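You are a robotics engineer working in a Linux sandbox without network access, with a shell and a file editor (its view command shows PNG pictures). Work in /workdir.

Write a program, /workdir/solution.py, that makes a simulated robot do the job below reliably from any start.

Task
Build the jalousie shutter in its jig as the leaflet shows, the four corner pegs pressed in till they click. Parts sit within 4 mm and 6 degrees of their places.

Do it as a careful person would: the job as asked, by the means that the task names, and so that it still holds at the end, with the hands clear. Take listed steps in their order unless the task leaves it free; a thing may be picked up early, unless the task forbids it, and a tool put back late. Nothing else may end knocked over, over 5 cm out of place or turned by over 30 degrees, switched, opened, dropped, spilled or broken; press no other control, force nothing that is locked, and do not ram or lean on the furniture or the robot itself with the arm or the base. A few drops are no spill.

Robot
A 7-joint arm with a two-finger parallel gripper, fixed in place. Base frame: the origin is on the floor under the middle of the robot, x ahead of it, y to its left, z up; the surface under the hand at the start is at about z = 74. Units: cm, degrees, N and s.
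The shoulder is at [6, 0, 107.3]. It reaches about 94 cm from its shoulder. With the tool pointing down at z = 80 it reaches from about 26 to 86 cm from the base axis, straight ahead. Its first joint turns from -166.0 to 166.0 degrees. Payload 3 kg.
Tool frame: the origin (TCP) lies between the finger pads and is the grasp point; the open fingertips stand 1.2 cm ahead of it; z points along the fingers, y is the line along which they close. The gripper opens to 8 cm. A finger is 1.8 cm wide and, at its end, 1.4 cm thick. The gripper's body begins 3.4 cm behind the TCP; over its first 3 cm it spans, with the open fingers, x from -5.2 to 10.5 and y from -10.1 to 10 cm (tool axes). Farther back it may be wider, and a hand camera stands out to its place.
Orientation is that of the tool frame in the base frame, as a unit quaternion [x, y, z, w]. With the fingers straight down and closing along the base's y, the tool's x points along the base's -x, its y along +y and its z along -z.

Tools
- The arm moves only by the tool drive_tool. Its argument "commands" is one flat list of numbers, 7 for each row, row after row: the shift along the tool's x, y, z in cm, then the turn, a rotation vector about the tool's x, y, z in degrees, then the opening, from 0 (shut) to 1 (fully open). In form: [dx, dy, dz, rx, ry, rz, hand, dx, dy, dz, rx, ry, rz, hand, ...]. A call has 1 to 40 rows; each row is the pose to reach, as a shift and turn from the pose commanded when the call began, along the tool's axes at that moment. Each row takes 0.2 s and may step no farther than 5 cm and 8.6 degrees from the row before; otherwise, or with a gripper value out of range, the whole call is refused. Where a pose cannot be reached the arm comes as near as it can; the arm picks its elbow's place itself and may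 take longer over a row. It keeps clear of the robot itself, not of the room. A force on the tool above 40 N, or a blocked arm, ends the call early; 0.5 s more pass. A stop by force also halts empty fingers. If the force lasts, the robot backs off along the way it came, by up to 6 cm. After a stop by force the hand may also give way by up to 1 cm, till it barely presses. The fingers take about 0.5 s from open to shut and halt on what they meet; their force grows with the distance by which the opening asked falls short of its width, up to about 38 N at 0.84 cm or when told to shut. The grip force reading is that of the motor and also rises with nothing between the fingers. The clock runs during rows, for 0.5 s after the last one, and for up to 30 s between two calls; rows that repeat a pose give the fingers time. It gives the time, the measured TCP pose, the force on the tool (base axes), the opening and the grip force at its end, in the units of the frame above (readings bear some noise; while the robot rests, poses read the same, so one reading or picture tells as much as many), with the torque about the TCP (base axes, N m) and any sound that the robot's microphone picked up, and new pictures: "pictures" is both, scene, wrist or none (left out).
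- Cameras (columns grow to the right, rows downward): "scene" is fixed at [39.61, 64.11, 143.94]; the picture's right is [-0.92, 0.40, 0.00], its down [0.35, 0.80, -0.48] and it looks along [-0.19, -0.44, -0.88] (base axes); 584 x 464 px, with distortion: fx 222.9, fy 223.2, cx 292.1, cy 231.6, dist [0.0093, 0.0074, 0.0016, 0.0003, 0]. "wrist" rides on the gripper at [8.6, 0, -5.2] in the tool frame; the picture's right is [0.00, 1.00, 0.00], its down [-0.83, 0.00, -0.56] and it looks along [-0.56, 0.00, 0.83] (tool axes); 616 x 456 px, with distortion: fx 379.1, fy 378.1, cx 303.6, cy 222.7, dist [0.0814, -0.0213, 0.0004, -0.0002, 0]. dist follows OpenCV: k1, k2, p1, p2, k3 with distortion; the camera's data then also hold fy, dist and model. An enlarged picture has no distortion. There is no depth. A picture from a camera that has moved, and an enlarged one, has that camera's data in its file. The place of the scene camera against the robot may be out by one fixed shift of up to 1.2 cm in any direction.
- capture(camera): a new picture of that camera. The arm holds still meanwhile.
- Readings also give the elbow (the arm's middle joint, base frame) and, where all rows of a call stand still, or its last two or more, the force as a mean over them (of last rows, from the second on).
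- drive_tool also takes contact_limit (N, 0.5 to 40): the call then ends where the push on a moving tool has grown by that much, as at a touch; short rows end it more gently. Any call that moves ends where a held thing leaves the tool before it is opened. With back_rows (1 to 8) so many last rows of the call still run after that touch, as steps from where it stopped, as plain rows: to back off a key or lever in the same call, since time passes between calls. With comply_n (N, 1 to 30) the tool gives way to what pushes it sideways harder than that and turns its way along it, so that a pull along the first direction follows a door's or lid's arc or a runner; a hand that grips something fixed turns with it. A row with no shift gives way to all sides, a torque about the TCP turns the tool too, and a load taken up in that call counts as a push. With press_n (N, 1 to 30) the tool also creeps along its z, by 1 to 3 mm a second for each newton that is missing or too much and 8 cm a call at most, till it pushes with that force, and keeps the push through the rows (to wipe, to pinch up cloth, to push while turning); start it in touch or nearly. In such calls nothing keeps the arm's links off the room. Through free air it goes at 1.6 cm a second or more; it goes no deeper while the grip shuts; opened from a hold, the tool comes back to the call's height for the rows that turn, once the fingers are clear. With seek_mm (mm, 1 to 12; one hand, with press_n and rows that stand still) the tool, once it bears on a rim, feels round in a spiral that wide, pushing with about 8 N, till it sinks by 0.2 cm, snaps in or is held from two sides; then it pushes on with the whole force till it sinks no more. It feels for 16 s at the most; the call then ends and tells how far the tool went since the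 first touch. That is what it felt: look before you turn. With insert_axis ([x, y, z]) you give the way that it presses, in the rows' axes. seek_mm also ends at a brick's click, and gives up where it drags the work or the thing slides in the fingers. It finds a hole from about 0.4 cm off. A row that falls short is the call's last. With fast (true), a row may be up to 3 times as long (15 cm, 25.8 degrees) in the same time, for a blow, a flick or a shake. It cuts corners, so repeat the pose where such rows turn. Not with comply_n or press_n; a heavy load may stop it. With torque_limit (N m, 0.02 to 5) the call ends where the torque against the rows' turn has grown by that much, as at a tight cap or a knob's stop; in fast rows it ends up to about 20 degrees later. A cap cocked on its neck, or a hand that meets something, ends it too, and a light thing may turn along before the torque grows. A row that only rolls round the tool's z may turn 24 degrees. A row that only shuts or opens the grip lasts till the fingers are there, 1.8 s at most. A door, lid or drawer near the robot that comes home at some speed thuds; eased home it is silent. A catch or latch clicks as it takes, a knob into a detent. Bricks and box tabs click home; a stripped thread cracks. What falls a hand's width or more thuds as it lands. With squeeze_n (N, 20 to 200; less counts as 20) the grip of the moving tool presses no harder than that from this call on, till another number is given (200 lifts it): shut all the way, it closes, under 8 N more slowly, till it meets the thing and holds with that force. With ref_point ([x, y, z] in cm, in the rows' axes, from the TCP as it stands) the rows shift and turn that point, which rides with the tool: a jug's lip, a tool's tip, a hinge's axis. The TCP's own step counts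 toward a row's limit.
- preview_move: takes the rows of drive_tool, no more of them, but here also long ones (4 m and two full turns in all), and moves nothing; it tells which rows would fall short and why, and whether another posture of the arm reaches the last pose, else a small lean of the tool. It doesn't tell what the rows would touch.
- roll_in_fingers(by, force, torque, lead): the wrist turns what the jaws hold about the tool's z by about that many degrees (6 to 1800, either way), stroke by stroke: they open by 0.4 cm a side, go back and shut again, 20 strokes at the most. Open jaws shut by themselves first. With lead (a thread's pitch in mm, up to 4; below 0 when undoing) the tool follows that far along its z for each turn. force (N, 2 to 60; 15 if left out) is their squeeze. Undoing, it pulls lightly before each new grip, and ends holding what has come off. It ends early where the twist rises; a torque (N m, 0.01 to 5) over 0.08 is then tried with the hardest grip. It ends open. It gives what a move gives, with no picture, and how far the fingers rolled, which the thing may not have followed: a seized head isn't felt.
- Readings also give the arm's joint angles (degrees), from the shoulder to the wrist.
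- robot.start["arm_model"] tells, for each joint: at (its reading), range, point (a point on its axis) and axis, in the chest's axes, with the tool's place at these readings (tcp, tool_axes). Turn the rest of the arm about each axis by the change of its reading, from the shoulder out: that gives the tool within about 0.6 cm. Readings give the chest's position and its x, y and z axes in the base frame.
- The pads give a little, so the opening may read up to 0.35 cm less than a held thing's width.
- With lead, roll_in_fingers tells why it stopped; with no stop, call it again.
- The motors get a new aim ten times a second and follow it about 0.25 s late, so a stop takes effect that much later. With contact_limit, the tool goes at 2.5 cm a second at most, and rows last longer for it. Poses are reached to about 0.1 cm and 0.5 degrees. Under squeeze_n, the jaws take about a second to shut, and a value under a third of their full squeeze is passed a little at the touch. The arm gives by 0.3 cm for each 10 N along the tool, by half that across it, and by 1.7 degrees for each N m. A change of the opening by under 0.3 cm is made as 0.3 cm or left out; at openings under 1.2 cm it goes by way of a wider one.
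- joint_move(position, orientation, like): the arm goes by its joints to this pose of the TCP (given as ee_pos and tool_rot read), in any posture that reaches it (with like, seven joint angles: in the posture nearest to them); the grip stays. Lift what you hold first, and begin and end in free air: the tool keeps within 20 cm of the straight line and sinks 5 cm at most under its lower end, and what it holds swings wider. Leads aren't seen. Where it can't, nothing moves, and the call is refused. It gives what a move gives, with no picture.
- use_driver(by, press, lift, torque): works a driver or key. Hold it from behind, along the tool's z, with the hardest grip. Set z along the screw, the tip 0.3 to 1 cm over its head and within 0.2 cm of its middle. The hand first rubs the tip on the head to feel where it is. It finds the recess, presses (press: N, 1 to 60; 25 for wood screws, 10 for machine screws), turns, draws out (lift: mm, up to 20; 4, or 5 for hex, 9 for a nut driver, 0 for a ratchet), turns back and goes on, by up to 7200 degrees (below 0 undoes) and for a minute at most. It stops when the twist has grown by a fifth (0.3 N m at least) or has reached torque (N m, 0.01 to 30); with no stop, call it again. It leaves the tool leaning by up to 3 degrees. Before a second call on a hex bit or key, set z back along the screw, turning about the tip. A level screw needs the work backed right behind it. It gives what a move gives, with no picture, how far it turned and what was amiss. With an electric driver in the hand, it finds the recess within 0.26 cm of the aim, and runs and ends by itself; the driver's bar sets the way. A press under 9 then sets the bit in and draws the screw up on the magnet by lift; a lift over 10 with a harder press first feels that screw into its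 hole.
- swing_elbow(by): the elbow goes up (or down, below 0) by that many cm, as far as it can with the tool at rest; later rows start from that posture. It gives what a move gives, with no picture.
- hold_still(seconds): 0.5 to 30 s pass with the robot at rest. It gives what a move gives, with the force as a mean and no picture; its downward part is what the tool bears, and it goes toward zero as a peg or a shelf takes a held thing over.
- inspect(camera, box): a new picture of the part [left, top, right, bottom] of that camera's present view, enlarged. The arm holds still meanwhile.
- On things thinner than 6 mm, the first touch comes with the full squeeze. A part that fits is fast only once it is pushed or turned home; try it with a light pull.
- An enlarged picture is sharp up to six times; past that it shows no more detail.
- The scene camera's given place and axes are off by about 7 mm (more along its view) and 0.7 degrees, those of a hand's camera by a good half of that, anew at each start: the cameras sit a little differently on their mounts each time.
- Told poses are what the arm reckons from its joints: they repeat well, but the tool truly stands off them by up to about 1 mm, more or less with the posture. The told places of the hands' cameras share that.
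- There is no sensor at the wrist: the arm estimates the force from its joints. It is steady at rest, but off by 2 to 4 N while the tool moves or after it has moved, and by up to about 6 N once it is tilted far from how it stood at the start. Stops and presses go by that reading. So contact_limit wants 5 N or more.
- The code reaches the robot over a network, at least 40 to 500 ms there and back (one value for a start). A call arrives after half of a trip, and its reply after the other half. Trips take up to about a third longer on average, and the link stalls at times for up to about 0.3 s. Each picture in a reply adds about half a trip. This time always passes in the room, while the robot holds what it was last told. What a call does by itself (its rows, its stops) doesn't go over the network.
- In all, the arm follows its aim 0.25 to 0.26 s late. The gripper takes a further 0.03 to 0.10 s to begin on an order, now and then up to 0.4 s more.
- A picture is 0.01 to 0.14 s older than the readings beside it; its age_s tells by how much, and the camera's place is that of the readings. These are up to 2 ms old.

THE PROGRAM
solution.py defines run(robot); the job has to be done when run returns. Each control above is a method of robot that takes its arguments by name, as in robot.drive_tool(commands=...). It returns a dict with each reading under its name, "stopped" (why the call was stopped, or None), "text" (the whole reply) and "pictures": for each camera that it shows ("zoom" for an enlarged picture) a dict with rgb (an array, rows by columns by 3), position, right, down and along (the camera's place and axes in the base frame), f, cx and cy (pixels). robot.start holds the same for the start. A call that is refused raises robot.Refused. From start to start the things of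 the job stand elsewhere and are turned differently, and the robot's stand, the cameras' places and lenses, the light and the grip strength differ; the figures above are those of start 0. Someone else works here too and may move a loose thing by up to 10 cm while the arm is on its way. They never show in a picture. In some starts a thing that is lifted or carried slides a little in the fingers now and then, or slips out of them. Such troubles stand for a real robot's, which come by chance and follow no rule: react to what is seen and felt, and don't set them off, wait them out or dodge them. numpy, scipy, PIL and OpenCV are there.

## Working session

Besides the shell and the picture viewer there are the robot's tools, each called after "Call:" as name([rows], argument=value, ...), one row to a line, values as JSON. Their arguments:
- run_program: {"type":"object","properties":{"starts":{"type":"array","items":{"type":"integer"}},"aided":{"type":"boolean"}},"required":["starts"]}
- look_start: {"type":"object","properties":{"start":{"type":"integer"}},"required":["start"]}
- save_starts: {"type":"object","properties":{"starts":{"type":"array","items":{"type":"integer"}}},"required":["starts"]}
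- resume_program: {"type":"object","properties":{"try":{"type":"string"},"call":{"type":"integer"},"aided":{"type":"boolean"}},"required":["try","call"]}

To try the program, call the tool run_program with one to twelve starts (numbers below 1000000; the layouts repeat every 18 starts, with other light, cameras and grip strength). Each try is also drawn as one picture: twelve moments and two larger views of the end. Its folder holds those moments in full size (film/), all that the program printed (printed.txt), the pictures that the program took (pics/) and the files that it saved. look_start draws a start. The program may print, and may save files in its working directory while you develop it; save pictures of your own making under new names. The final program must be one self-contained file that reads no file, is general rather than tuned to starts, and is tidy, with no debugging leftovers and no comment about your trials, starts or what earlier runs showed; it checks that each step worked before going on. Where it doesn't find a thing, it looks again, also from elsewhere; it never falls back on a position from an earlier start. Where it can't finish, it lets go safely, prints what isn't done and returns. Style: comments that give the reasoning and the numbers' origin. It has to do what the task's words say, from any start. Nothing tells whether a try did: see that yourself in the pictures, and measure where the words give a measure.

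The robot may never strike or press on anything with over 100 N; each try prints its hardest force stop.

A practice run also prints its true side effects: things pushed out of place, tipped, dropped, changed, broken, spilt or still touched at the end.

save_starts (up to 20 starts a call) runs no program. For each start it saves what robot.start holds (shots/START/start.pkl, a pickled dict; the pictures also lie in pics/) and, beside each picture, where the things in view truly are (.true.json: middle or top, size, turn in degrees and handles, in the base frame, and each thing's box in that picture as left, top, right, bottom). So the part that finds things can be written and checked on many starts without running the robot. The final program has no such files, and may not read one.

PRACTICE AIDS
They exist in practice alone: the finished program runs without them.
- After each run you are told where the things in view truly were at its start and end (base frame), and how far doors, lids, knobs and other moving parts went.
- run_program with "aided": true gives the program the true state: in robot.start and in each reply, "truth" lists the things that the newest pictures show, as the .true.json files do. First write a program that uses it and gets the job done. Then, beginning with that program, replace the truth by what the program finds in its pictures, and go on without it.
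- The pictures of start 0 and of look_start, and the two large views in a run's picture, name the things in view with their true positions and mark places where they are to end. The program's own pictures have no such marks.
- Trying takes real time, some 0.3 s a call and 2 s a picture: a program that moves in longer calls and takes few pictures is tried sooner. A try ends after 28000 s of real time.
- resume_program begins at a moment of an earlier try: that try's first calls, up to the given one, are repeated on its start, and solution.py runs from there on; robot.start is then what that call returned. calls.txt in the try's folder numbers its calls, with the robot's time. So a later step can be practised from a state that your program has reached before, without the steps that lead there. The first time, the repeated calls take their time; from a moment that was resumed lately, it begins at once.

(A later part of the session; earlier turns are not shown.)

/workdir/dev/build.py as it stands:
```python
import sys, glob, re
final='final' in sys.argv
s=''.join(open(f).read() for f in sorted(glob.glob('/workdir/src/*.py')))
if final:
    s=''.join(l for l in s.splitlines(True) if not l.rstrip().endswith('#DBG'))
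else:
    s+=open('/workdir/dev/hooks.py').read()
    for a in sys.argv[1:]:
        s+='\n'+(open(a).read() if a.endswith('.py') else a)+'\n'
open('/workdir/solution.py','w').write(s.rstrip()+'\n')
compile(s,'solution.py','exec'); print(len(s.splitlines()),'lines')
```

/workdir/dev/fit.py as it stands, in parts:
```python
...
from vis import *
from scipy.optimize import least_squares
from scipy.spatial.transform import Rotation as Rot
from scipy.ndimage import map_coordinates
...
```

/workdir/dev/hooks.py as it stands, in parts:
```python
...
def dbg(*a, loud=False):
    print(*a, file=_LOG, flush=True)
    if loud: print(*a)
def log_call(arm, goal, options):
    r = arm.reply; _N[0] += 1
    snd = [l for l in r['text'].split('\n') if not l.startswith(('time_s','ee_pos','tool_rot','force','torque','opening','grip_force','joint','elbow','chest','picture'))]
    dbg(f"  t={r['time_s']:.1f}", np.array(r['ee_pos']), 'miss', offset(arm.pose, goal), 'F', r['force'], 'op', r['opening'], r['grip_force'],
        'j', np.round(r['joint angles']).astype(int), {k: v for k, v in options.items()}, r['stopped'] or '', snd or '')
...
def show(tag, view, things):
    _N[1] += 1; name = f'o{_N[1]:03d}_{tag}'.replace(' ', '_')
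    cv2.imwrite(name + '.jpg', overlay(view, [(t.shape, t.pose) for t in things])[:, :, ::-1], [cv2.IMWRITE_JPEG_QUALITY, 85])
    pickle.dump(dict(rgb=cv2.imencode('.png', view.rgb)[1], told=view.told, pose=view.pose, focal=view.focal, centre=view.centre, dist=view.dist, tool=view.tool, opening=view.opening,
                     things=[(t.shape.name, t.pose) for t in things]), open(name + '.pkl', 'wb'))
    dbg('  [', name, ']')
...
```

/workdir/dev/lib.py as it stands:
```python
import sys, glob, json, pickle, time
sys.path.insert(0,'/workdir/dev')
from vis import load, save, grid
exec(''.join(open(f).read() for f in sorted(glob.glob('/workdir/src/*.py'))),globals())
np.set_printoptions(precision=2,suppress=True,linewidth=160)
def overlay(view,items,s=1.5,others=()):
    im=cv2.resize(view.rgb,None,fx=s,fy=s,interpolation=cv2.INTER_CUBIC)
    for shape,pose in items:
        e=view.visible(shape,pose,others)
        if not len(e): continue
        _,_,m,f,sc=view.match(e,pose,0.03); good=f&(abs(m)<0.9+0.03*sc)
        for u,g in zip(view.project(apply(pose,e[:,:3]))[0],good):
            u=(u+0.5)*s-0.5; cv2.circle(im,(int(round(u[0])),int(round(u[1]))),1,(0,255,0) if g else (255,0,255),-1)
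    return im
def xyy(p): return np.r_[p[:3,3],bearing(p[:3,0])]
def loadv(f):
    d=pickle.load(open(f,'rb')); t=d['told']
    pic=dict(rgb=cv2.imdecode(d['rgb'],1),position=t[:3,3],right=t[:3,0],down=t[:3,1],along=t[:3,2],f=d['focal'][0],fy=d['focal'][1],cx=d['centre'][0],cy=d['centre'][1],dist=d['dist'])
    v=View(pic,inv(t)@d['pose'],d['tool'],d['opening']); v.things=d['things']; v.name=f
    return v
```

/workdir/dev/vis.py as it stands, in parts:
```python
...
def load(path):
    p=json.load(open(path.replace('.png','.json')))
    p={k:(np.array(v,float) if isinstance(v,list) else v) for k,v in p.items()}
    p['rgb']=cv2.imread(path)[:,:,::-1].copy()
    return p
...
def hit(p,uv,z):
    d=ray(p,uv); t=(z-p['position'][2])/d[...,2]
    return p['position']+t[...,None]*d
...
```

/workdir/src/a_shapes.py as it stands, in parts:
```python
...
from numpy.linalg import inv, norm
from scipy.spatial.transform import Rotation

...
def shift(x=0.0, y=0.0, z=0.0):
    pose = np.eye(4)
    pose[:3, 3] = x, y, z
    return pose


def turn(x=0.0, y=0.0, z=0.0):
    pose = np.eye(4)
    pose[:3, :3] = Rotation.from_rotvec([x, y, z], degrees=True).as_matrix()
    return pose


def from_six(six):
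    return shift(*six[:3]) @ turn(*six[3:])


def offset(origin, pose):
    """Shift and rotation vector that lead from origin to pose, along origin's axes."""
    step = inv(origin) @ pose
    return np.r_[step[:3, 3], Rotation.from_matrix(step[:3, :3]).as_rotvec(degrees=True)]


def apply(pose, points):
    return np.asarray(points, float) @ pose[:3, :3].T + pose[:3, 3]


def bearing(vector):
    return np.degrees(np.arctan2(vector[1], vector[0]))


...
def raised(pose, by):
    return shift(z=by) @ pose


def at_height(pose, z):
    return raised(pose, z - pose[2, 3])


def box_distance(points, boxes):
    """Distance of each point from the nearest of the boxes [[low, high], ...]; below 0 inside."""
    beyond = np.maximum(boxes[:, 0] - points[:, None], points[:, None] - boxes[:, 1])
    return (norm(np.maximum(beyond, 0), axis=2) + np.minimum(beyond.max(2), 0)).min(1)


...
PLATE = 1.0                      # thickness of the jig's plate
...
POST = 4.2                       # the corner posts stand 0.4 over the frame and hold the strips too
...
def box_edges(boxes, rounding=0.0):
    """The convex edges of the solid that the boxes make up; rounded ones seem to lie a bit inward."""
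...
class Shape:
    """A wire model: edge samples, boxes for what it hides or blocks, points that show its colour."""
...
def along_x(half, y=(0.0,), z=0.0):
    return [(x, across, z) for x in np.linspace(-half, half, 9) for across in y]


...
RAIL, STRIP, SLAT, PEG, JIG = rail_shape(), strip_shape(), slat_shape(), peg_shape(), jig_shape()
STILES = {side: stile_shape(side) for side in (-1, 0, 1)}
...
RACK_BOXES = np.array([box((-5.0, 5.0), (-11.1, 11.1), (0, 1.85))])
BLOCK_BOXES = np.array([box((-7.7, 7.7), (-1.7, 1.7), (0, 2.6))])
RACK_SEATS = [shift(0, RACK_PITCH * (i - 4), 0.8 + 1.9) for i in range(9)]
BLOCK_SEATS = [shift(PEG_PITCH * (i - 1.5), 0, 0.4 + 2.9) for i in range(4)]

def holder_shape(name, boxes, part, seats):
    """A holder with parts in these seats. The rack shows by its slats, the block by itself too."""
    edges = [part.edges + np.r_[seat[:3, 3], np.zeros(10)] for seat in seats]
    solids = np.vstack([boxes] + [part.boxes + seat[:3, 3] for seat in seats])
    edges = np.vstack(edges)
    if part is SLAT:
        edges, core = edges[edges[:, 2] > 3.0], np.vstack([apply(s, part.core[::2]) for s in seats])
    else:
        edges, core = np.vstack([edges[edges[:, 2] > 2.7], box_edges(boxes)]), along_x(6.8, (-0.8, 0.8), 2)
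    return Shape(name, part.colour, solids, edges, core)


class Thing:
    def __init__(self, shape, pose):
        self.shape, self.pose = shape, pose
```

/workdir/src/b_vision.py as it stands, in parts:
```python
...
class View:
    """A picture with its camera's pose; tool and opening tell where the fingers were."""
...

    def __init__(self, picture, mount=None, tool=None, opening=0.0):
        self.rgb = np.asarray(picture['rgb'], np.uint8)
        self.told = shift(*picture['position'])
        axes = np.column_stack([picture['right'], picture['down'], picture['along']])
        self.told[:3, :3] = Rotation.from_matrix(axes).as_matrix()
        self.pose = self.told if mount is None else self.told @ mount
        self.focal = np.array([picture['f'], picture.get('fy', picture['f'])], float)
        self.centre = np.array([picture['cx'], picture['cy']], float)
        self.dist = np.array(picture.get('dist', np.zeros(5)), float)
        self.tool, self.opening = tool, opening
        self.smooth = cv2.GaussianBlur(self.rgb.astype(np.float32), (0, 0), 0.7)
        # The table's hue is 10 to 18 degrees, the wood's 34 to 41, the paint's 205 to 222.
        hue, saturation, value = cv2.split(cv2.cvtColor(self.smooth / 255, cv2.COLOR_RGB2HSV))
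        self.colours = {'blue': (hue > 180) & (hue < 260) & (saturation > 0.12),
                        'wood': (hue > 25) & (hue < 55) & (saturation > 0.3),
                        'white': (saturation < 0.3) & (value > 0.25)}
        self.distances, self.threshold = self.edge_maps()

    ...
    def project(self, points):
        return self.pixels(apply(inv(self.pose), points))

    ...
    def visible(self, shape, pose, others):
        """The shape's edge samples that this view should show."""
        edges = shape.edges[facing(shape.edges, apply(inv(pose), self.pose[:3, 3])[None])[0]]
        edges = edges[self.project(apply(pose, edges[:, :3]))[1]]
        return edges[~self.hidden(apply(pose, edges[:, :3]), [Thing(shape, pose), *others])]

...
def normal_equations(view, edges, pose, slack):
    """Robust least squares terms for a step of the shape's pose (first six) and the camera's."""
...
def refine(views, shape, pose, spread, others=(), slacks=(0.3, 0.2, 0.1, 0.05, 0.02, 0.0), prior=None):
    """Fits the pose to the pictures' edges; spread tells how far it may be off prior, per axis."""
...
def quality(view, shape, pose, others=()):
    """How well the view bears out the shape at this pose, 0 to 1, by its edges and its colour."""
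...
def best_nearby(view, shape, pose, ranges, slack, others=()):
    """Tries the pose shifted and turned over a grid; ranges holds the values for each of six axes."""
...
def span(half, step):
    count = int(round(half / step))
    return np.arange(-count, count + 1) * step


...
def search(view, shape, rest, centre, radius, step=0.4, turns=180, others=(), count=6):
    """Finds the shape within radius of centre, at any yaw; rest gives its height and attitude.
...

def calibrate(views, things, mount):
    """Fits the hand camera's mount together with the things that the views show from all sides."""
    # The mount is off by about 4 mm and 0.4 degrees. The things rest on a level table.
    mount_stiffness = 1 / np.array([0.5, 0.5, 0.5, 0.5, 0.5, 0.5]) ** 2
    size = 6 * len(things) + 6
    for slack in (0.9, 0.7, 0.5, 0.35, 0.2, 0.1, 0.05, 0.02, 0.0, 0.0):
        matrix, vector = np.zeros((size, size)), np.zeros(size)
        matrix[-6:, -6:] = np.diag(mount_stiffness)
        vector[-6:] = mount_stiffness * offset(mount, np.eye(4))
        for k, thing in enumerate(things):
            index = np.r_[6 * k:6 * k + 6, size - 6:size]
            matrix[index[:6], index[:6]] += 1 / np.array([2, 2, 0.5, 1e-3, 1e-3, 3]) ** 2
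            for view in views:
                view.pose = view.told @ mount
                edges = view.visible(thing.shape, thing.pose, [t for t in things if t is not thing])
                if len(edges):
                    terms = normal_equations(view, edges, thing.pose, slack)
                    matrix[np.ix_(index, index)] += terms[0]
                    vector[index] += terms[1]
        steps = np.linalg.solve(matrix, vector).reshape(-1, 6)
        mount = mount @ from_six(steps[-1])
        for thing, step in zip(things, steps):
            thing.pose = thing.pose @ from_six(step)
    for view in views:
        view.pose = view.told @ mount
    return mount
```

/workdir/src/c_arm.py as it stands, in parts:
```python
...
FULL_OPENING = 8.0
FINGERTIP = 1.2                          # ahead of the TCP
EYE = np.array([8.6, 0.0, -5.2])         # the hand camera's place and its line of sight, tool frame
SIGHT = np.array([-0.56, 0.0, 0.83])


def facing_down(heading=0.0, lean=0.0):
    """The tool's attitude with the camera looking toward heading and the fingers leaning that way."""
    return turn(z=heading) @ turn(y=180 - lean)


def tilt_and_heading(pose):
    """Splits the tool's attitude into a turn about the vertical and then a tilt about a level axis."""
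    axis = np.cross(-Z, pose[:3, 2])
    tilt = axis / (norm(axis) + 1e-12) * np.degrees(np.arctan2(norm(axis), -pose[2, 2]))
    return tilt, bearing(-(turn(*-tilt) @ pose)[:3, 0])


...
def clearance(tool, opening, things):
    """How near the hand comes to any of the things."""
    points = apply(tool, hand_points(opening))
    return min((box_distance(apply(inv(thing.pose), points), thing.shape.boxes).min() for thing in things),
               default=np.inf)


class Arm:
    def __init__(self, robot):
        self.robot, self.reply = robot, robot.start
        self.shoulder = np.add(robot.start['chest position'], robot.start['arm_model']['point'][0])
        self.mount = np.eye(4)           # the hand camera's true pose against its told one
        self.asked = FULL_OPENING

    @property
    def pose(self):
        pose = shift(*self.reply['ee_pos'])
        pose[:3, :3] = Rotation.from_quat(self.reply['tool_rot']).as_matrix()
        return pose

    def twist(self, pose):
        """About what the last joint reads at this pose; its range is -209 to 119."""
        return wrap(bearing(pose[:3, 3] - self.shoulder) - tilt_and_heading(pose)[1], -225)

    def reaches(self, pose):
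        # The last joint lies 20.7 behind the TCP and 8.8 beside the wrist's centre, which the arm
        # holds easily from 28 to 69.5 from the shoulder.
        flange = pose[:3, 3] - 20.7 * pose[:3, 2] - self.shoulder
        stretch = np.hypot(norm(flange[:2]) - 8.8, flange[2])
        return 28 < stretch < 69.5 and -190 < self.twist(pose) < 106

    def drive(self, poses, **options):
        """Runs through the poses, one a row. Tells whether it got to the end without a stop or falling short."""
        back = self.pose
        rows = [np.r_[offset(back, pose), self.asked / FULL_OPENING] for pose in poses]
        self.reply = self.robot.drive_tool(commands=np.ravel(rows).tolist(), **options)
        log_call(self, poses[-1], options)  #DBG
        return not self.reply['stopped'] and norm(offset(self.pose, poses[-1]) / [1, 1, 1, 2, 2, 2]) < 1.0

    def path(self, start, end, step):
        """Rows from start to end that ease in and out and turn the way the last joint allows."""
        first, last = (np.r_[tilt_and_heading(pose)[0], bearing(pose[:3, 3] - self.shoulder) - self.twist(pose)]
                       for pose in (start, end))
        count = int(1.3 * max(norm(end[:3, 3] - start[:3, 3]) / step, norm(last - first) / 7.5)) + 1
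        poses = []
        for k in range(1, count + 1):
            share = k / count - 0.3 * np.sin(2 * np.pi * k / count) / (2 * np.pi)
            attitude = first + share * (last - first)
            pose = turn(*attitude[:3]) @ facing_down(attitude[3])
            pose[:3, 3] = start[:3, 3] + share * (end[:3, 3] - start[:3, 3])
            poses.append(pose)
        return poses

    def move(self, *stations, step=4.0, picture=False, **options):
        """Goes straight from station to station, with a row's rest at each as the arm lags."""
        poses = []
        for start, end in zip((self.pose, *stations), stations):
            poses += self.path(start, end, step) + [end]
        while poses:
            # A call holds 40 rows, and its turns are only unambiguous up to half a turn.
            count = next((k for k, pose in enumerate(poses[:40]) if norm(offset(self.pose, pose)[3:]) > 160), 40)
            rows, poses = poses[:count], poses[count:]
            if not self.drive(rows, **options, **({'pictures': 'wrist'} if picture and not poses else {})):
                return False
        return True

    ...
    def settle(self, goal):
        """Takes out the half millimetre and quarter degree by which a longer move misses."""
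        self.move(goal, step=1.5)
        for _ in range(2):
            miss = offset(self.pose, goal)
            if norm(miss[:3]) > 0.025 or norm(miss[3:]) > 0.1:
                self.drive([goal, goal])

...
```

```bash
cd /workdir/runs/008_start0; cat log.txt | cut -c1-240
```

```text
  t=2.7 [38.87 53.25 96.29] miss [-0.02  0.01 -0.05 -0.03  0.06 -0.05] F [0.3, -0.8, -0.3] op 8.01 0.1 j [62 28 -5 93  6 74 10] {'pictures': 'wrist'}  
[0. 0. 0. 0. 0. 0.] read [ 0.01  0.03 -0.1  -0.04  0.1  -0.01] told [ 0.03  0.   -0.05  0.    0.05 -0.02] seen [ 0.01  0.   -0.11 -0.02  0.01 -0.04] [61.6, 28.2, -5.0, 92.9, 5.6, 73.8, 9.7]
[0.03 0.   0.   0.   0.   0.  ] read [-0.01  0.02 -0.1  -0.04  0.1  -0.01] told [ 0.    0.   -0.05  0.    0.05 -0.02] seen [-0.02  0.01 -0.11  0.    0.02 -0.03] [61.6, 28.2, -5.0, 92.9, 5.6, 73.8, 9.7]
[0.03 0.   0.   0.   0.   0.  ] read [-0.05  0.03 -0.1  -0.04  0.1  -0.01] told [-0.02  0.   -0.06  0.    0.04 -0.03] seen [-0.05  0.01 -0.11 -0.01  0.01 -0.05] [61.6, 28.2, -5.0, 92.9, 5.6, 73.8, 9.7]
[0.03 0.   0.   0.   0.   0.  ] read [ 0.   -0.01 -0.07 -0.04  0.1  -0.01] told [ 0.01 -0.02 -0.04 -0.01  0.04 -0.03] seen [ 0.01 -0.03 -0.09 -0.01  0.01 -0.03] [61.6, 28.0, -5.0, 93.2, 5.6, 73.7, 9.7]
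[0.03 0.   0.   0.   0.   0.  ] read [-0.02 -0.02 -0.06 -0.04  0.1  -0.01] told [-0.02 -0.02 -0.03 -0.01  0.05 -0.03] seen [-0.02 -0.02 -0.08 -0.01  0.01 -0.01] [61.6, 28.0, -5.0, 93.2, 5.6, 73.7, 9.7]
[0.  0.  0.  0.  0.  0.1] read [-0.02 -0.02 -0.06 -0.04  0.11 -0.11] told [-0.02 -0.02 -0.03 -0.01  0.05 -0.13] seen [-0.01 -0.02 -0.08 -0.    0.01 -0.11] [61.6, 28.0, -5.0, 93.2, 5.6, 73.7, 9.7]
[0.  0.  0.  0.  0.  0.1] read [-0.02 -0.02 -0.06 -0.04  0.11 -0.21] told [-0.02 -0.02 -0.03 -0.01  0.05 -0.23] seen [-0.02 -0.03 -0.08 -0.01  0.01 -0.22] [61.6, 28.0, -5.0, 93.2, 5.6, 73.7, 9.7]
[0.  0.  0.  0.  0.  0.1] read [-0.02 -0.02 -0.06 -0.04  0.11 -0.31] told [-0.02 -0.02 -0.03 -0.01  0.05 -0.33] seen [-0.02 -0.03 -0.08 -0.01  0.   -0.32] [61.6, 28.0, -5.0, 93.2, 5.6, 73.7, 9.7]
[0.  0.  0.  0.  0.  0.1] read [-0.02 -0.02 -0.07 -0.21  0.06  0.09] told [-0.   -0.01 -0.01 -0.13  0.04  0.06] seen [-0.02 -0.02 -0.09 -0.13  0.01  0.06] [61.6, 28.0, -5.1, 93.2, 5.7, 73.6, 10.1]
[0.  0.  0.  0.  0.  0.1] read [-0.02 -0.02 -0.06 -0.21  0.06 -0.01] told [-0.   -0.01 -0.   -0.12  0.04 -0.04] seen [-0.02 -0.03 -0.08 -0.14  0.02 -0.06] [61.6, 28.0, -5.1, 93.2, 5.7, 73.6, 10.1]
[0.  0.  0.  0.1 0.  0. ] read [-0.02 -0.02 -0.06 -0.31  0.06 -0.01] told [ 0.   -0.01 -0.01 -0.22  0.04 -0.04] seen [-0.02 -0.03 -0.08 -0.24  0.01 -0.05] [61.6, 28.0, -5.1, 93.2, 5.7, 73.6, 10.1]
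[0.  0.  0.  0.1 0.  0. ] read [-0.02 -0.02 -0.06 -0.41  0.06 -0.01] told [-0.   -0.01 -0.   -0.32  0.04 -0.04] seen [-0.01 -0.04 -0.08 -0.35  0.   -0.06] [61.6, 28.0, -5.1, 93.2, 5.7, 73.6, 10.1]
[0.  0.  0.  0.1 0.  0. ] read [-0.03 -0.01 -0.07  0.03 -0.09  0.06] told [ 0.01 -0.01 -0.03  0.02 -0.16  0.09] seen [-0.01 -0.03 -0.09  0.01 -0.19  0.08] [61.8, 27.9, -5.2, 93.3, 5.3, 73.5, 10.4]
[0.  0.  0.  0.1 0.  0. ] read [-0.02 -0.01 -0.06 -0.07 -0.09  0.06] told [ 0.01 -0.01 -0.02 -0.09 -0.15  0.09] seen [-0.02 -0.01 -0.09 -0.08 -0.17  0.09] [61.8, 27.9, -5.2, 93.3, 5.3, 73.5, 10.4]
[0. 0. 2. 0. 0. 0.] read [ 0.01  0.03 -0.02 -0.12  0.03  0.16] told [ 0.04  0.02 -0.01 -0.07  0.11  0.12] seen [-0.    0.   -0.11 -0.11  0.08  0.1 ] [63.7, 28.5, -7.1, 95.5, 6.5, 71.1, 9.7]
[ 0.  0. -2.  0.  0.  0.] read [ 0.03  0.03 -0.05 -0.02  0.07  0.17] told [ 0.04  0.02 -0.03 -0.07  0.08  0.11] seen [ 0.06  0.02 -0.08 -0.07  0.05  0.13] [63.4, 28.0, -7.0, 93.2, 6.2, 73.9, 9.9]
[2. 0. 0. 0. 0. 0.] read [-0.04 -0.02 -0.01 -0.02  0.07  0.17] told [ 0.   -0.04  0.01 -0.06  0.07  0.12] seen [ 0.01  0.01 -0.02 -0.02 -0.01  0.16] [63.9, 24.4, -6.9, 98.1, 5.9, 72.5, 10.4]
[-2.  0.  0.  0.  0.  0.] read [ 0.01  0.01 -0.04 -0.02  0.07  0.17] told [ 0.05  0.   -0.01 -0.07  0.12  0.11] seen [ 0.03  0.01 -0.09 -0.07  0.12  0.12] [63.2, 28.1, -6.8, 93.1, 6.1, 73.9, 10.0]
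[0. 0. 0. 0. 0. 5.] read [ 0.02 -0.02 -0.11  0.07 -0.11 -0.09] told [ 0.08 -0.01 -0.07  0.09 -0.1  -0.1 ] seen [ 0.05 -0.02 -0.14  0.07 -0.12 -0.06] [63.8, 27.9, -7.4, 93.3, 6.2, 73.7, 14.7]
[ 0.  0.  0.  0.  0. -5.] read [-0.02 -0.   -0.05 -0.02  0.07  0.17] told [-0.    0.    0.    0.03  0.1   0.05] seen [-0.    0.   -0.1   0.    0.04  0.02] [63.0, 28.1, -6.6, 93.0, 5.9, 73.9, 10.0]
[0. 2. 0. 0. 0. 0.] read [ 0.04  0.01 -0.09 -0.02  0.07  0.17] told [ 0.04  0.02 -0.06  0.04  0.09  0.07] seen [ 0.03 -0.02 -0.11  0.05  0.08  0.08] [64.0, 28.9, -5.9, 91.8, 6.1, 74.3, 11.7]
[ 0. -2.  0.  0.  0.  0.] read [-0.01 -0.01 -0.08 -0.02  0.07  0.17] told [ 0.01 -0.02 -0.03  0.02  0.04  0.07] seen [ 0.02 -0.05 -0.09 -0.02  0.01  0.06] [62.8, 28.0, -6.3, 93.2, 5.8, 73.8, 10.1]
[0. 0. 0. 0. 0. 0.] read [-0.01  0.01 -0.06 -0.02  0.07  0.17] told [ 0.    0.   -0.01  0.04  0.07  0.08] seen [ 0.02 -0.04 -0.08 -0.01  0.03  0.06] [62.8, 28.1, -6.3, 93.1, 5.8, 73.9, 10.1]
```

```bash
cd /workdir
cat > dev/t3.py <<'E'
from lib import *
vs=[loadv(f) for f in sorted(glob.glob('runs/007_start0/o*.pkl'))]
A=np.vstack([np.hstack([v.tool[:3,:3],np.eye(3)]) for v in vs]); b=np.concatenate([v.told[:3,3]-v.tool[:3,3] for v in vs])
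x=np.linalg.lstsq(A,b,rcond=None)[0]; print(x); print((b-A@x).reshape(-1,3))
for v in vs: print(v.tool[:3,3], v.told[:3,3]-apply(v.tool,EYE))
for i in range(18):
    s=pickle.load(open(f'shots/{i}/start.pkl','rb')); a=type('R',(),{'start':s}); arm=Arm(a); v=View(s['pictures']['wrist'])
    print(i,arm.pose[:3,3],v.told[:3,3]-apply(arm.pose,EYE),offset(arm.pose,v.told),arm.shoulder, v.focal, v.rgb.shape)
E
python3 dev/t3.py
```

```text
[ 8.63  0.   -5.17 -0.11 -0.04  0.17]
[[ 0.01 -0.01  0.03]
 [ 0.02 -0.03 -0.02]
 [-0.01 -0.    0.01]
 [ 0.   -0.   -0.03]
 [ 0.    0.    0.02]
 [ 0.    0.02 -0.01]
 [-0.01  0.01 -0.01]
 [-0.01 -0.    0.01]]
[ 36.2   50.24 101.24] [-0.13 -0.07  0.18]
[29.55 44.24 91.92] [-0.11 -0.08  0.11]
[ 41.25  55.17 104.04] [-0.1  -0.07  0.17]
[ 41.    55.52 102.18] [-0.08 -0.02  0.13]
[ 15.31  77.71 108.29] [-0.08 -0.01  0.18]
[ 12.49  70.42 106.96] [-0.13 -0.05  0.14]
[ 65.11  30.1  108.09] [-0.16 -0.05  0.15]
[31.58 45.71 96.28] [-0.16 -0.07  0.17]
0 [ 16.23  43.11 105.73] [-0.18  0.02  0.15] [  8.78   0.02  -5.35 -26.72 -26.96  87.17] [  6.     0.01 107.3 ] [379.1 378.1] (456, 616, 3)
1 [ 5.64 41.66 99.96] [-0.1  -0.02  0.16] [  8.7   -0.02  -5.36 -26.9  -26.76  87.04] [  6.02   0.   107.3 ] [379.1 378.1] (456, 616, 3)
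2 [  4.86  42.63 106.52] [0.05 0.03 0.12] [  8.55   0.03  -5.32 -26.95 -26.85  87.06] [  5.99  -0.01 107.31] [379.1 378.1] (456, 616, 3)
3 [ 37.56  41.48 100.46] [-0.15 -0.07  0.15] [  8.75  -0.07  -5.35 -26.83 -26.72  87.02] [  5.99   0.   107.3 ] [379.1 378.1] (456, 616, 3)
4 [ 38.6  -11.21 108.26] [0.03 0.11 0.12] [  8.57   0.11  -5.32 -26.79 -26.77  87.07] [  6.    -0.02 107.32] [379.1 378.1] (456, 616, 3)
5 [ 44.14  28.42 101.09] [-0.14 -0.    0.15] [  8.74  -0.    -5.35 -26.64 -26.72  87.17] [  6.     0.   107.29] [379.1 378.1] (456, 616, 3)
6 [ 11.    43.31 106.81] [-0.07  0.07  0.11] [  8.67   0.07  -5.31 -26.87 -26.81  87.02] [  6.    -0.01 107.32] [379.1 378.1] (456, 616, 3)
7 [ 23.54  31.98 101.18] [-0.04  0.17  0.16] [  8.64   0.17  -5.36 -26.79 -26.66  87.04] [  6.     0.02 107.3 ] [379.1 378.1] (456, 616, 3)
8 [  2.87  44.13 106.28] [-0.13  0.06  0.11] [  8.73   0.06  -5.31 -26.92 -26.81  87.08] [  5.97   0.01 107.29] [379.1 378.1] (456, 616, 3)
9 [ 47.69   8.83 104.38] [0.12 0.02 0.16] [  8.48   0.02  -5.36 -26.88 -26.83  87.03] [  5.99  -0.01 107.31] [379.1 378.1] (456, 616, 3)
10 [  5.1   45.86 108.6 ] [-0.03  0.09  0.12] [  8.63   0.09  -5.32 -26.84 -26.69  87.04] [  5.99   0.   107.3 ] [379.1 378.1] (456, 616, 3)
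11 [  9.16  54.72 103.5 ] [-0.   -0.07  0.11] [  8.6   -0.07  -5.31 -26.82 -26.74  87.04] [  6.     0.01 107.31] [379.1 378.1] (456, 616, 3)
12 [ 39.7   10.53 108.83] [-0.   -0.1   0.14] [  8.6   -0.1   -5.34 -26.83 -26.83  87.11] [  6.     0.   107.28] [379.1 378.1] (456, 616, 3)
13 [ 44.75   0.02 107.08] [-0.12 -0.04  0.12] [  8.72  -0.04  -5.32 -26.83 -26.84  86.98] [  5.99   0.02 107.31] [379.1 378.1] (456, 616, 3)
14 [ 45.48  23.62 106.61] [ 0.02 -0.06  0.1 ] [  8.58  -0.06  -5.3  -26.83 -26.75  87.  ] [  6.01  -0.01 107.3 ] [379.1 378.1] (456, 616, 3)
15 [ 35.15  43.55 106.97] [-0.12 -0.03  0.1 ] [  8.72  -0.03  -5.3  -26.74 -26.95  87.12] [  5.99   0.   107.31] [379.1 378.1] (456, 616, 3)
16 [ 45.71   3.19 106.68] [0.07 0.07 0.14] [  8.53   0.07  -5.34 -26.78 -26.8   87.09] [  6.     0.   107.31] [379.1 378.1] (456, 616, 3)
17 [ 39.42   9.81 105.15] [-0.04 -0.12  0.15] [  8.64  -0.12  -5.35 -26.71 -26.76  87.2 ] [  5.99  -0.01 107.29] [379.1 378.1] (456, 616, 3)
```

```bash
cd /workdir
python3 - <<'E'
p='/workdir/src/b_vision.py'; s=open(p).read()
a=s.index("def calibrate(")
s=s[:a]+'''def register(view, fixed, others=(), slacks=(0.2, 0.1, 0.05, 0.02, 0.0), doubt=1.0):
    """Moves the view's camera till the fixed things lie where it shows them.

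    The arm's own reckoning is off by up to 1 mm and 0.2 degrees, which changes with its posture.
    Gives the transform from true poses to the ones that the arm has to be told there.
    """
    reckoned = view.pose
    stiffness = 1 / (doubt * np.array([0.1, 0.1, 0.1, 0.2, 0.2, 0.2])) ** 2
    shown = [view.visible(thing.shape, thing.pose, [t for t in (*fixed, *others) if t is not thing])
             for thing in fixed]
    for slack in slacks:
        matrix, vector = np.diag(stiffness), stiffness * offset(view.pose, reckoned)
        for thing, edges in zip(fixed, shown):
            if len(edges):
                terms = normal_equations(view, edges, thing.pose, slack)
                matrix, vector = matrix + terms[0][6:, 6:], vector + terms[1][6:]
        view.pose = view.pose @ from_six(np.linalg.solve(matrix, vector))
    view.tool = view.pose @ inv(reckoned) @ view.tool
    return reckoned @ inv(view.pose)


def calibrate(views, jig):
    """Fits the hand camera's mount and the jig's pose to views of the jig from all sides."""
    for view in views:
        register(view, [jig], slacks=(1.0, 0.7, 0.5, 0.3, 0.2, 0.1, 0.05, 0.0, 0.0), doubt=5.0)

    def misfit(six):
        mount, moved = from_six(six[:6]), jig.pose @ from_six(six[6:]) @ inv(jig.pose)
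        misses = [offset(view.told @ mount, moved @ view.pose) / np.repeat([0.05, 0.12], 3) for view in views]
        # The mount is off by about 4 mm and 0.4 degrees, and the table is level.
        tilt = (moved @ jig.pose)[2, :2] / np.radians(0.1)
        return np.r_[np.ravel(misses), six[:6] / 0.4, tilt]

    six = least_squares(misfit, np.zeros(12), loss='soft_l1', f_scale=2.0).x
    dbg('calib', six, '\\n', misfit(six)[:-8].reshape(-1, 6))  #DBG
    return from_six(six[:6]), jig.pose @ from_six(six[6:])


def slotted(stile, views):
    """The stile with its slots put in, turned so that they lean to its +x; None if it's unclear.

    The row of mouths lies off the stile's middle. Of the four spots 12.2 from the middle, at
    either end and on either side, only one has a mouth; the others are plain.
    """
    spots = list(itertools.product((1, -1), (1, -1)))
    roughness = np.zeros(4)
    for view in views:
        patches = [view.project(apply(stile.pose, [[(end * x, side * y, 1.9) for x in np.arange(11.2, 13.1, 0.1)]
                                                   for y in (0.8, 0.95, 1.1)])) for end, side in spots]
        if all(inside.all() for _, inside in patches):
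            for k, (uv, _) in enumerate(patches):
                shades = cv2.remap(view.smooth, uv.astype(np.float32), None, cv2.INTER_LINEAR).mean((0, 2))
                roughness[k] += shades.std() / shades.mean()
    dbg('rough', roughness * 100)  #DBG
    if roughness.max() <= 1.8 * np.sort(roughness)[-2]:
        return None
    end, side = spots[roughness.argmax()]
    return Thing(STILES[end * side], stile.pose @ turn(z=90 - 90 * end))


'''
open(p,'w').write(s)
p='/workdir/src/a_shapes.py'; s=open(p).read()
s=s.replace("from scipy.spatial.transform","from scipy.optimize import least_squares\nfrom scipy.spatial.transform")
a=s.index("def holder_shape(")
s=s[:a]+'''class Thing:
    def __init__(self, shape, pose):
        self.shape, self.pose = shape, pose


def holder_shape(part, seats):
    """A holder with parts in these seats. The rack shows by its slats, the block by itself too."""
    name, boxes = ('rack', RACK_BOXES) if part is SLAT else ('block', BLOCK_BOXES)
    edges = np.vstack([part.edges + np.r_[seat[:3, 3], np.zeros(10)] for seat in seats])
    solids = np.vstack([boxes] + [part.boxes + seat[:3, 3] for seat in seats])
    if part is SLAT:
        edges, core = edges[edges[:, 2] > 3.0], np.vstack([apply(s, part.core[::2]) for s in seats])
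    else:
        edges, core = np.vstack([edges[edges[:, 2] > 2.7], box_edges(boxes)]), along_x(6.8, (-0.8, 0.8), 2)
    return Shape(name, part.colour, solids, edges, core)


'''
open(p,'w').write(s)

p='/workdir/src/c_arm.py'; s=open(p).read()
s=s.replace('''EYE = np.array([8.6, 0.0, -5.2])         # the hand camera's place and its line of sight, tool frame
SIGHT = np.array([-0.56, 0.0, 0.83])
''','''CAMERA = shift(8.6, 0.0, -5.2) @ turn(y=-34.37) @ turn(z=90)     # as given, in the tool's frame
''')
a=s.index("class Arm:"); b=s.index("    @property")
s=s[:a]+'''class Arm:
    def __init__(self, robot):
        self.robot, self.reply = robot, robot.start
        self.shoulder = np.add(robot.start['chest position'], robot.start['arm_model']['point'][0])
        self.aim, self.asked = self.pose, FULL_OPENING
        self.mount = np.eye(4)           # the hand camera's true pose against its told one
        self.camera_shifts = []

'''+s[b:]
a=s.index("    def drive("); b=s.index("    def path(")
s=s[:a]+'''    def drive(self, poses, **options):
        """Runs through the poses, one a row. Tells whether it got there without a stop."""
        rows = [np.r_[offset(self.aim, pose), self.asked / FULL_OPENING] for pose in poses]
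        self.reply = self.robot.drive_tool(commands=np.ravel(rows).tolist(), **options)
        log_call(self, poses[-1], options)  #DBG
        # Rows count from the commanded pose, which isn't told. It is tracked, and pulled toward the
        # noisier reading a little at a time; after a stop only the reading is left.
        miss = offset(poses[-1], self.pose)
        followed = not self.reply['stopped'] and norm(miss[:3]) < 0.2 and norm(miss[3:]) < 0.8
        self.aim = poses[-1] @ from_six(0.3 * miss) if followed else self.pose
        return not self.reply['stopped'] and norm(miss[:3]) < 1.0 and norm(miss[3:]) < 2.0

'''+s[b:]
a=s.index("    def move(")
s=s[:a]+'''    def move(self, *stations, step=4.0, picture=False, exact=False, **options):
        """Goes straight from station to station, with a row's rest at each as the arm lags."""
        poses = []
        for start, end in zip((self.aim, *stations), stations):
            poses += self.path(start, end, step) + [end]
        if exact:
            # The arm ignores the last 0.35 degrees of a turn that fades out, so end on a brisk one.
            poses[-2:] = [stations[-1] @ turn(z=1.5)] * 2 + [stations[-1]] * 2
        if picture:
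            poses.append(stations[-1])
        while poses:
            # A call holds 40 rows, and its turns are only unambiguous up to half a turn.
            count = next((k for k, pose in enumerate(poses[:40]) if norm(offset(self.aim, pose)[3:]) > 160), 40)
            rows, poses = poses[:count], poses[count:]
            if not self.drive(rows, **options, **({'pictures': 'wrist'} if picture and not poses else {})):
                return False
        return True

    def travel(self, goal, height, *vias, **options):
        """Up to height, across by way of the vias, and down to the goal."""
        up, over = ([at_height(pose, height)] if pose[2, 3] < height - 0.1 else [] for pose in (self.aim, goal))
        return self.move(*up, *vias, *over, goal, **options)

    def feel(self, goal, limit=8.0):
        """Creeps to the goal till something is touched. Gives how far short of it the tool stands."""
        way = goal[:3, 3] - self.aim[:3, 3]
        self.move(goal, step=0.5, contact_limit=limit)
        return (goal[:3, 3] - self.pose[:3, 3]) @ way / norm(way)

    def set_opening(self, opening):
        self.asked = opening
        self.drive([self.aim] * 2)
        return self.reply['opening']

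    def view(self):
        """The hand camera's picture of this moment."""
        pictures = self.reply.get('pictures') or {}
        if 'wrist' not in pictures:
            pictures = self.robot.capture(camera='wrist')['pictures']
        picture = pictures['wrist']
        # The camera's told place is steadier than the tool's reading, but has one shift against it.
        self.camera_shifts.append(picture['position'] - (self.pose @ CAMERA)[:3, 3])
        view = View({**picture, 'position': picture['position'] - np.median(self.camera_shifts, axis=0)}, self.mount)
        view.tool, view.opening = view.told @ inv(CAMERA), self.reply['opening']
        return view

    def viewpoint(self, point, heading, distance, leans=range(-25, 35, 5)):
        """A pose that has the point in mid picture: the first lean that can be reached."""
        for lean in leans:
            pose = facing_down(heading, lean)
            pose[:3, 3] = point - apply(pose @ CAMERA, distance * Z)
            if self.reaches(pose):
                return pose
        return None


'''
open(p,'w').write(s)
p='/workdir/src/b_vision.py'; s=open(p).read()
s=s.replace("def __init__(self, picture, mount=None, tool=None, opening=0.0):","def __init__(self, picture, mount=None):").replace("self.tool, self.opening = tool, opening","self.tool, self.opening = None, 0.0")
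open(p,'w').write(s)
p='/workdir/dev/lib.py'; s=open(p).read()
s=s.replace("v=View(pic,inv(t)@d['pose'],d['tool'],d['opening']);","v=View(pic,inv(t)@d['pose']); v.tool,v.opening=d['tool'],d['opening'];")
s+="def dbg(*a,**k): print(*a)\ndef show(*a): pass\n"
open(p,'w').write(s)
E
cat > src/d_job.py <<'E'
# ---------------------------------------------------------------------------------------------
# The job
# ---------------------------------------------------------------------------------------------

TABLE = 74.0
TALLEST = 7.2            # a seated peg's head over the table; nothing else on it stands higher


class Trouble(Exception):
    pass


class Builder:
    def __init__(self, robot):
        self.arm = Arm(robot)
        self.jig = None
        self.built = []
        self.loose = []
        self.seats = {SLAT: list(RACK_SEATS), PEG: list(BLOCK_SEATS)}

    @property
    def fixed(self):
        return [self.jig, *self.built]

    @property
    def table(self):
        return self.jig.pose[2, 3] - PLATE

    def look(self, pose):
        self.arm.travel(pose, self.table + TALLEST + 4, picture=True)
        return self.arm.view()

    def look_at(self, spot, heading, distance, **options):
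        pose = self.arm.viewpoint(apply(self.jig.pose, spot), bearing(self.jig.pose[:3, 0]) + heading, distance, **options)
        return self.look(pose)

    def find_jig(self):
        scene = View(self.arm.robot.start['pictures']['scene'])
        pose = search(scene, JIG, shift(z=TABLE + PLATE), (40, 20), 80, step=1.5, count=3)[0][1]
        if pose[:2, 1] @ (pose[:2, 3] - self.arm.shoulder[:2]) < 0:
            pose = pose @ turn(z=180)
        self.jig = Thing(JIG, at_height(pose, TABLE + PLATE))
        views = [self.look_at((0, 0, 0), 90, 36, leans=[-20, -10])]
        pose = search(views[0], JIG, shift(z=TABLE + PLATE), pose[:3, 3], 4, step=0.7, count=2)[0][1]
        self.jig.pose = pose if pose[:3, 0] @ self.jig.pose[:3, 0] > 0 else pose @ turn(z=180)
        views.append(self.look_at((30, 0, 0), 80, 42))
        views.append(self.look_at((0, -6, 0), 90, 33, leans=[20]))
        for heading in (60, 160, 260):
            views.append(self.look(self.jig.pose @ shift(0, -4, 24) @ facing_down(heading)))
        views.append(self.look_at((-29, 0, 0), 270, 44))
        self.arm.mount, self.jig.pose = calibrate(views, self.jig)
        for view in views:
            view.pose, view.tool = view.told @ self.arm.mount, view.told @ inv(CAMERA)
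            show('cal', view, [self.jig])  #DBG
        dbg('mount', offset(np.eye(4), self.arm.mount), 'jig', xyy(self.jig.pose), loud=True)  #DBG
        return views

    def spot(self, views, shape, count, rest):
        hits = []
        for view in views:
            hits += [(score, pose, view) for score, pose in
                     search(view, shape, shift(z=self.table + rest), self.jig.pose[:3, 3], 65, others=self.fixed + self.loose, count=2 * count + 1)
                     if score > 0.6]
        dbg(shape.name, [(round(h[0], 2), xyy(inv(self.jig.pose) @ h[1]).round(1).tolist()) for h in hits])  #DBG
        found = []
        for score, pose, view in sorted(hits, key=lambda hit: -hit[0]):
            core = apply(pose, shape.core)
            if len(found) < count and all(box_distance(apply(inv(t.pose), core), t.shape.boxes).min() > 0
                                          for t in self.fixed + self.loose + found):
                found.append(Thing(shape, pose))
        return found

    def survey(self, views):
        self.loose += self.spot([views[1]], holder_shape(SLAT, self.seats[SLAT]), 1, 0)
        self.loose += self.spot([views[1]], RAIL, 2, 1.9)
        self.loose += [slotted(t, [views[6]]) for t in self.spot([views[6]], STILES[0], 2, 1.9)]
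        self.loose += self.spot([views[6]], STRIP, 2, 0.5)
        self.loose += self.spot([views[0], views[5]], holder_shape(PEG, self.seats[PEG]), 1, 0)
        for view in (views[1], views[6], views[5]):  #DBG
            show('survey', view, self.loose)  #DBG
        for t in self.loose:  #DBG
            dbg(t.shape.name, xyy(t.pose), xyy(inv(self.jig.pose) @ t.pose))  #DBG

    # -- taking ------------------------------------------------------------------------------

    def plan(self, part, seats, offsets, opening, bite, others):
        """The best grasp, as the tool's pose in the part's frame, and the seat that goes with it."""
        best = np.inf, None, None
        for flip, (rank, along), lean in itertools.product((0, 180), enumerate(offsets), range(0, 25, 4)):
            tips = FINGERTIP * np.cos(np.radians(lean)) + 0.9 * np.sin(np.radians(abs(lean)))
            grasp = turn(z=flip) @ shift(-along, 0, part.shape.size[2] / 2 - bite + tips) @ facing_down(0, lean)
            take = part.pose @ grasp
            if not self.arm.reaches(take):
                continue
            room = min(clearance(take, opening, others), 0.3)
            for seat in seats:
                put = self.jig.pose @ seat @ grasp
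                cost = rank + lean / 4 - 40 * room + (abs(self.arm.twist(take) + 30) + abs(self.arm.twist(put) + 30)) / 60
                if self.arm.reaches(put) and cost < best[0]:
                    best = cost, grasp, seat
                    info = flip, along, lean, room, self.arm.twist(take), self.arm.twist(put)  #DBG
        dbg('plan', part.shape.name, np.array(info))  #DBG
        return best[1:]

    def relook(self, thing, heading, distance):
        others = self.fixed + [t for t in self.loose if t is not thing]
        view = self.look(self.arm.viewpoint(thing.pose[:3, 3], heading, distance))
        before = thing.pose  #DBG
        thing.pose = refine([view], thing.shape, thing.pose, [0.5, 0.5, 0.15, 0.2, 0.2, 2], others, (0.5, 0.3, 0.2, 0.1, 0.05, 0, 0))
        dbg('relook', thing.shape.name, offset(before, thing.pose), quality(view, thing.shape, thing.pose, others))  #DBG
        show('relook', view, [thing])  #DBG
        return view

    def grab(self, part, grasp, opening):
        arm = self.arm
        take = part.pose @ grasp
        arm.asked = opening
        arm.travel(raised(take, 2.5), self.table + TALLEST + 2)
        short = arm.feel(take)
        width = arm.set_opening(0.0)
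        dbg('grab', short, width)  #DBG
        held = Thing(part.shape, inv(grasp))
        arm.move(at_height(take, self.table + TALLEST + 1 + part.shape.size[2] / 2 + grasp[2, 3]), step=1.5)
        return held

    def sight(self, held, hover):
        """Carries the part to hover and measures it and the work in one picture."""
        arm = self.arm
        via = hover.copy()
        via[:3, 3] -= self.jig.pose[:3, 1] * max(0.0, (inv(self.jig.pose) @ hover)[1, 3] + 6) * (held.shape.size[0] > 30)
        height = max(arm.aim[2, 3], (hover @ inv(held.pose))[2, 3])
        arm.travel(hover @ inv(held.pose), height, at_height(via @ inv(held.pose), height), step=3.0, picture=True)
        view = arm.view()
        shape, expected = held.shape, view.tool @ held.pose
        pose = best_nearby(view, shape, expected, (span(1.0, 0.1), [0], span(0.6, 0.15), [0], span(4, 1), [0]), 0.05)
        pose = refine([view], shape, pose, [0.3, 0.1, 0.3, 0.3, 2, 0.3], slacks=(0.15, 0.1, 0.05, 0.02, 0, 0))
        dbg('in hand', offset(expected, pose), quality(view, shape, pose))  #DBG
        held.pose = inv(view.tool) @ pose
        before = view.pose  #DBG
        told = register(view, self.fixed, [Thing(shape, pose)])
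        dbg('register', offset(before, view.pose))  #DBG
        show('hover', view, self.fixed + [Thing(shape, view.tool @ held.pose)])  #DBG
        return told

    def check(self, shape, seat, heading, distance):
        view = self.look(self.arm.viewpoint(seat[:3, 3], heading, distance))
        register(view, self.fixed, [Thing(shape, seat)])
        pose = refine([view], shape, seat, [0.3, 0.3, 0.3, 1, 1, 1], self.fixed)
        dbg('check', shape.name, offset(seat, pose), quality(view, shape, pose, self.fixed), loud=True)  #DBG
        show('check', view, self.fixed + [Thing(shape, pose)])  #DBG
        return pose

    def lay(self, part, seat, offsets, bite):
        arm = self.arm
        opening = part.shape.size[1] + 0.8
        seats = [seat] if part.shape.name == 'stile' else [seat, seat @ turn(z=180)]
        others = self.fixed + [t for t in self.loose if t is not part]
        grasp, _ = self.plan(part, seats, offsets, opening, bite, others)
        arm.asked = FULL_OPENING
        self.relook(part, tilt_and_heading(part.pose @ grasp)[1], 12 + 0.7 * part.shape.size[0])
        grasp, seat = self.plan(part, seats, offsets, opening, bite, others)
        held = self.grab(part, grasp, opening)
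        self.loose.remove(part)
        inward = -seat[:3, 3] * (1, 1, 0) / norm(seat[:2, 3])
        back = (seat @ grasp)[:3, 0] * (1, 1, 0) * (part.shape.size[0] / 2 - abs(grasp[0, 3]) - 5)
        hover = self.jig.pose @ shift(*(6 * inward + back)) @ at_height(seat, TALLEST + part.shape.size[2] / 2)
        told = self.sight(held, hover)
        goal = told @ self.jig.pose @ seat @ inv(held.pose)
        above = raised(goal, POST + 0.5 - seat[2, 3] + part.shape.size[2] / 2)
        arm.travel(above, arm.aim[2, 3], exact=True)
        short = arm.feel(raised(goal, -0.05))
        dbg('short', short, loud=True)  #DBG
        arm.set_opening(opening)
        arm.move(above, step=1.5)
        arm.asked = FULL_OPENING
        pose = self.check(part.shape, self.jig.pose @ seat, tilt_and_heading(goal)[1], 12 + 0.7 * part.shape.size[0])
        self.built.append(Thing(part.shape, pose))

    def first(self, name):
        return min((t for t in self.loose if t.shape.name == name), key=lambda t: norm(t.pose[:3, 3] - self.jig.pose[:3, 3]))

    def build(self):
        self.survey(self.find_jig())
        for end in (-1, 1):
            self.lay(self.first('rail'), shift(end * 15.32, 0, 1.9) @ turn(z=90), (2.5, 3.5, 4.5), 2.0)
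        for _ in range(2):
            stile = self.first('stile')
            side = 1 if stile.shape is STILES[1] else -1
            self.lay(stile, shift(0, -side * 8.62, 1.9), (0, 1, -1, 2, -2, 3, -3), 2.0)


def run(robot):
    builder = Builder(robot)
    run_dev(builder)  #DBG
E
cat >> dev/hooks.py <<'E'
def run_dev(b):
    try: b.build()
    finally: dump_state(b)
def dump_state(b):
    names={id(v):k for k,v in [('RAIL',RAIL),('STRIP',STRIP),('SLAT',SLAT),('PEG',PEG),('JIG',JIG),('STILES[1]',STILES[1]),('STILES[-1]',STILES[-1]),('STILES[0]',STILES[0])]}
    f=lambda ts:[(names.get(id(t.shape),t.shape.name),t.pose) for t in ts]
    pickle.dump(dict(jig=b.jig.pose,built=f(b.built),loose=f(b.loose),mount=b.arm.mount,shifts=b.arm.camera_shifts,seats=[b.seats[SLAT],b.seats[PEG]],aim=b.arm.aim,asked=b.arm.asked,shoulder=b.arm.shoulder),open('state.pkl','wb'))
E
python3 dev/build.py; python3 -c "
import sys; sys.path.insert(0,'dev')
from lib import *; print(CAMERA.round(4))"
```

```text
955 lines
[[ 0.   -0.83 -0.56  8.6 ]
 [ 1.    0.    0.    0.  ]
 [ 0.   -0.56  0.83 -5.2 ]
 [ 0.    0.    0.    1.  ]]
```

Call:
run_program(starts=[0])

```text
start 0: the program ran to its end; ended at 156 s after 52 calls; force stops 0; side effects: none; picture: runs/009_start0/film.png
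truly, at the start (base frame, cm): short blue rail middle [48.1, 24.7, 75.9], turned 48.0 degrees; slotted blue stile middle [22.6, 67.0, 75.9], turned 39.0 degrees; dark blue cover strip middle [11.3, 76.0, 74.5], turned 46.0 degrees; short blue rail middle [59.2, 26.0, 75.9], turned 34.0 degrees; slotted blue stile middle [17.3, 73.8, 75.9], turned 44.0 degrees; dark blue cover strip middle [7.2, 83.8, 74.5], turned 47.0 degrees; white slat middle [65.4, 46.8, 76.7], turned -41.0 degrees; white slat middle [67.3, 45.2, 76.7], turned -41.0 degrees; white slat middle [69.1, 43.7, 76.7], turned -41.0 degrees; white slat middle [70.9, 42.1, 76.7], turned -41.0 degrees; white slat middle [72.7, 40.5, 76.7], turned -41.0 degrees; white slat middle [74.5, 39.0, 76.7], turned -41.0 degrees; white slat middle [76.3, 37.4, 76.7], turned -41.0 degrees; white slat middle [78.1, 35.8, 76.7], turned -41.0 degrees; white slat middle [80.0, 34.2, 76.7], turned -41.0 degrees; corner peg middle [17.5, 49.0, 77.3], turned -45.0 degrees
truly, at the end (base frame, cm): short blue rail middle [34.9, 62.3, 76.8], turned -67.0 degrees; slotted blue stile middle [35.3, 49.5, 78.9], turned -44.0 degrees; dark blue cover strip middle [11.3, 76.0, 74.5], turned 46.0 degrees; short blue rail middle [51.8, 44.5, 77.0], turned -45.0 degrees; slotted blue stile middle [47.5, 61.7, 79.7], turned -48.0 degrees; dark blue cover strip middle [7.2, 83.8, 74.5], turned 47.0 degrees; white slat middle [65.4, 46.8, 76.7], turned -41.0 degrees; white slat middle [67.3, 45.2, 76.7], turned -41.0 degrees; white slat middle [69.1, 43.7, 76.7], turned -41.0 degrees; white slat middle [70.9, 42.1, 76.7], turned -41.0 degrees; white slat middle [72.7, 40.5, 76.7], turned -41.0 degrees; white slat middle [74.5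, 39.0, 76.7], turned -41.0 degrees; white slat middle [76.3, 37.4, 76.7], turned -41.0 degrees; white slat middle [78.1, 35.8, 76.7], turned -41.0 degrees; white slat middle [80.0, 34.2, 76.7], turned -41.0 degrees; corner peg middle [17.5, 49.0, 77.3], turned -45.0 degrees
mount [-0.19  0.05 -0.24  0.23  0.2   0.03] jig [ 40.99  55.35  74.94 -44.88]
short 2.6221749203286113
check rail [-0.04  0.01  0.47  0.05 -0.63 -0.28] 0.336102802692498
short 0.2960597030669906
check rail [-0.07  0.03  0.1   0.27 -0.09  0.33] 0.7569125885243729
short 5.608909918509019
check stile [ 0.12 -0.05  0.07  0.02  0.   -0.2 ] 0.2157738417965297
short 3.690729109320938
check stile [ 0.09 -0.03  0.01  0.01 -0.08  0.02] 0.24300126677321918
```

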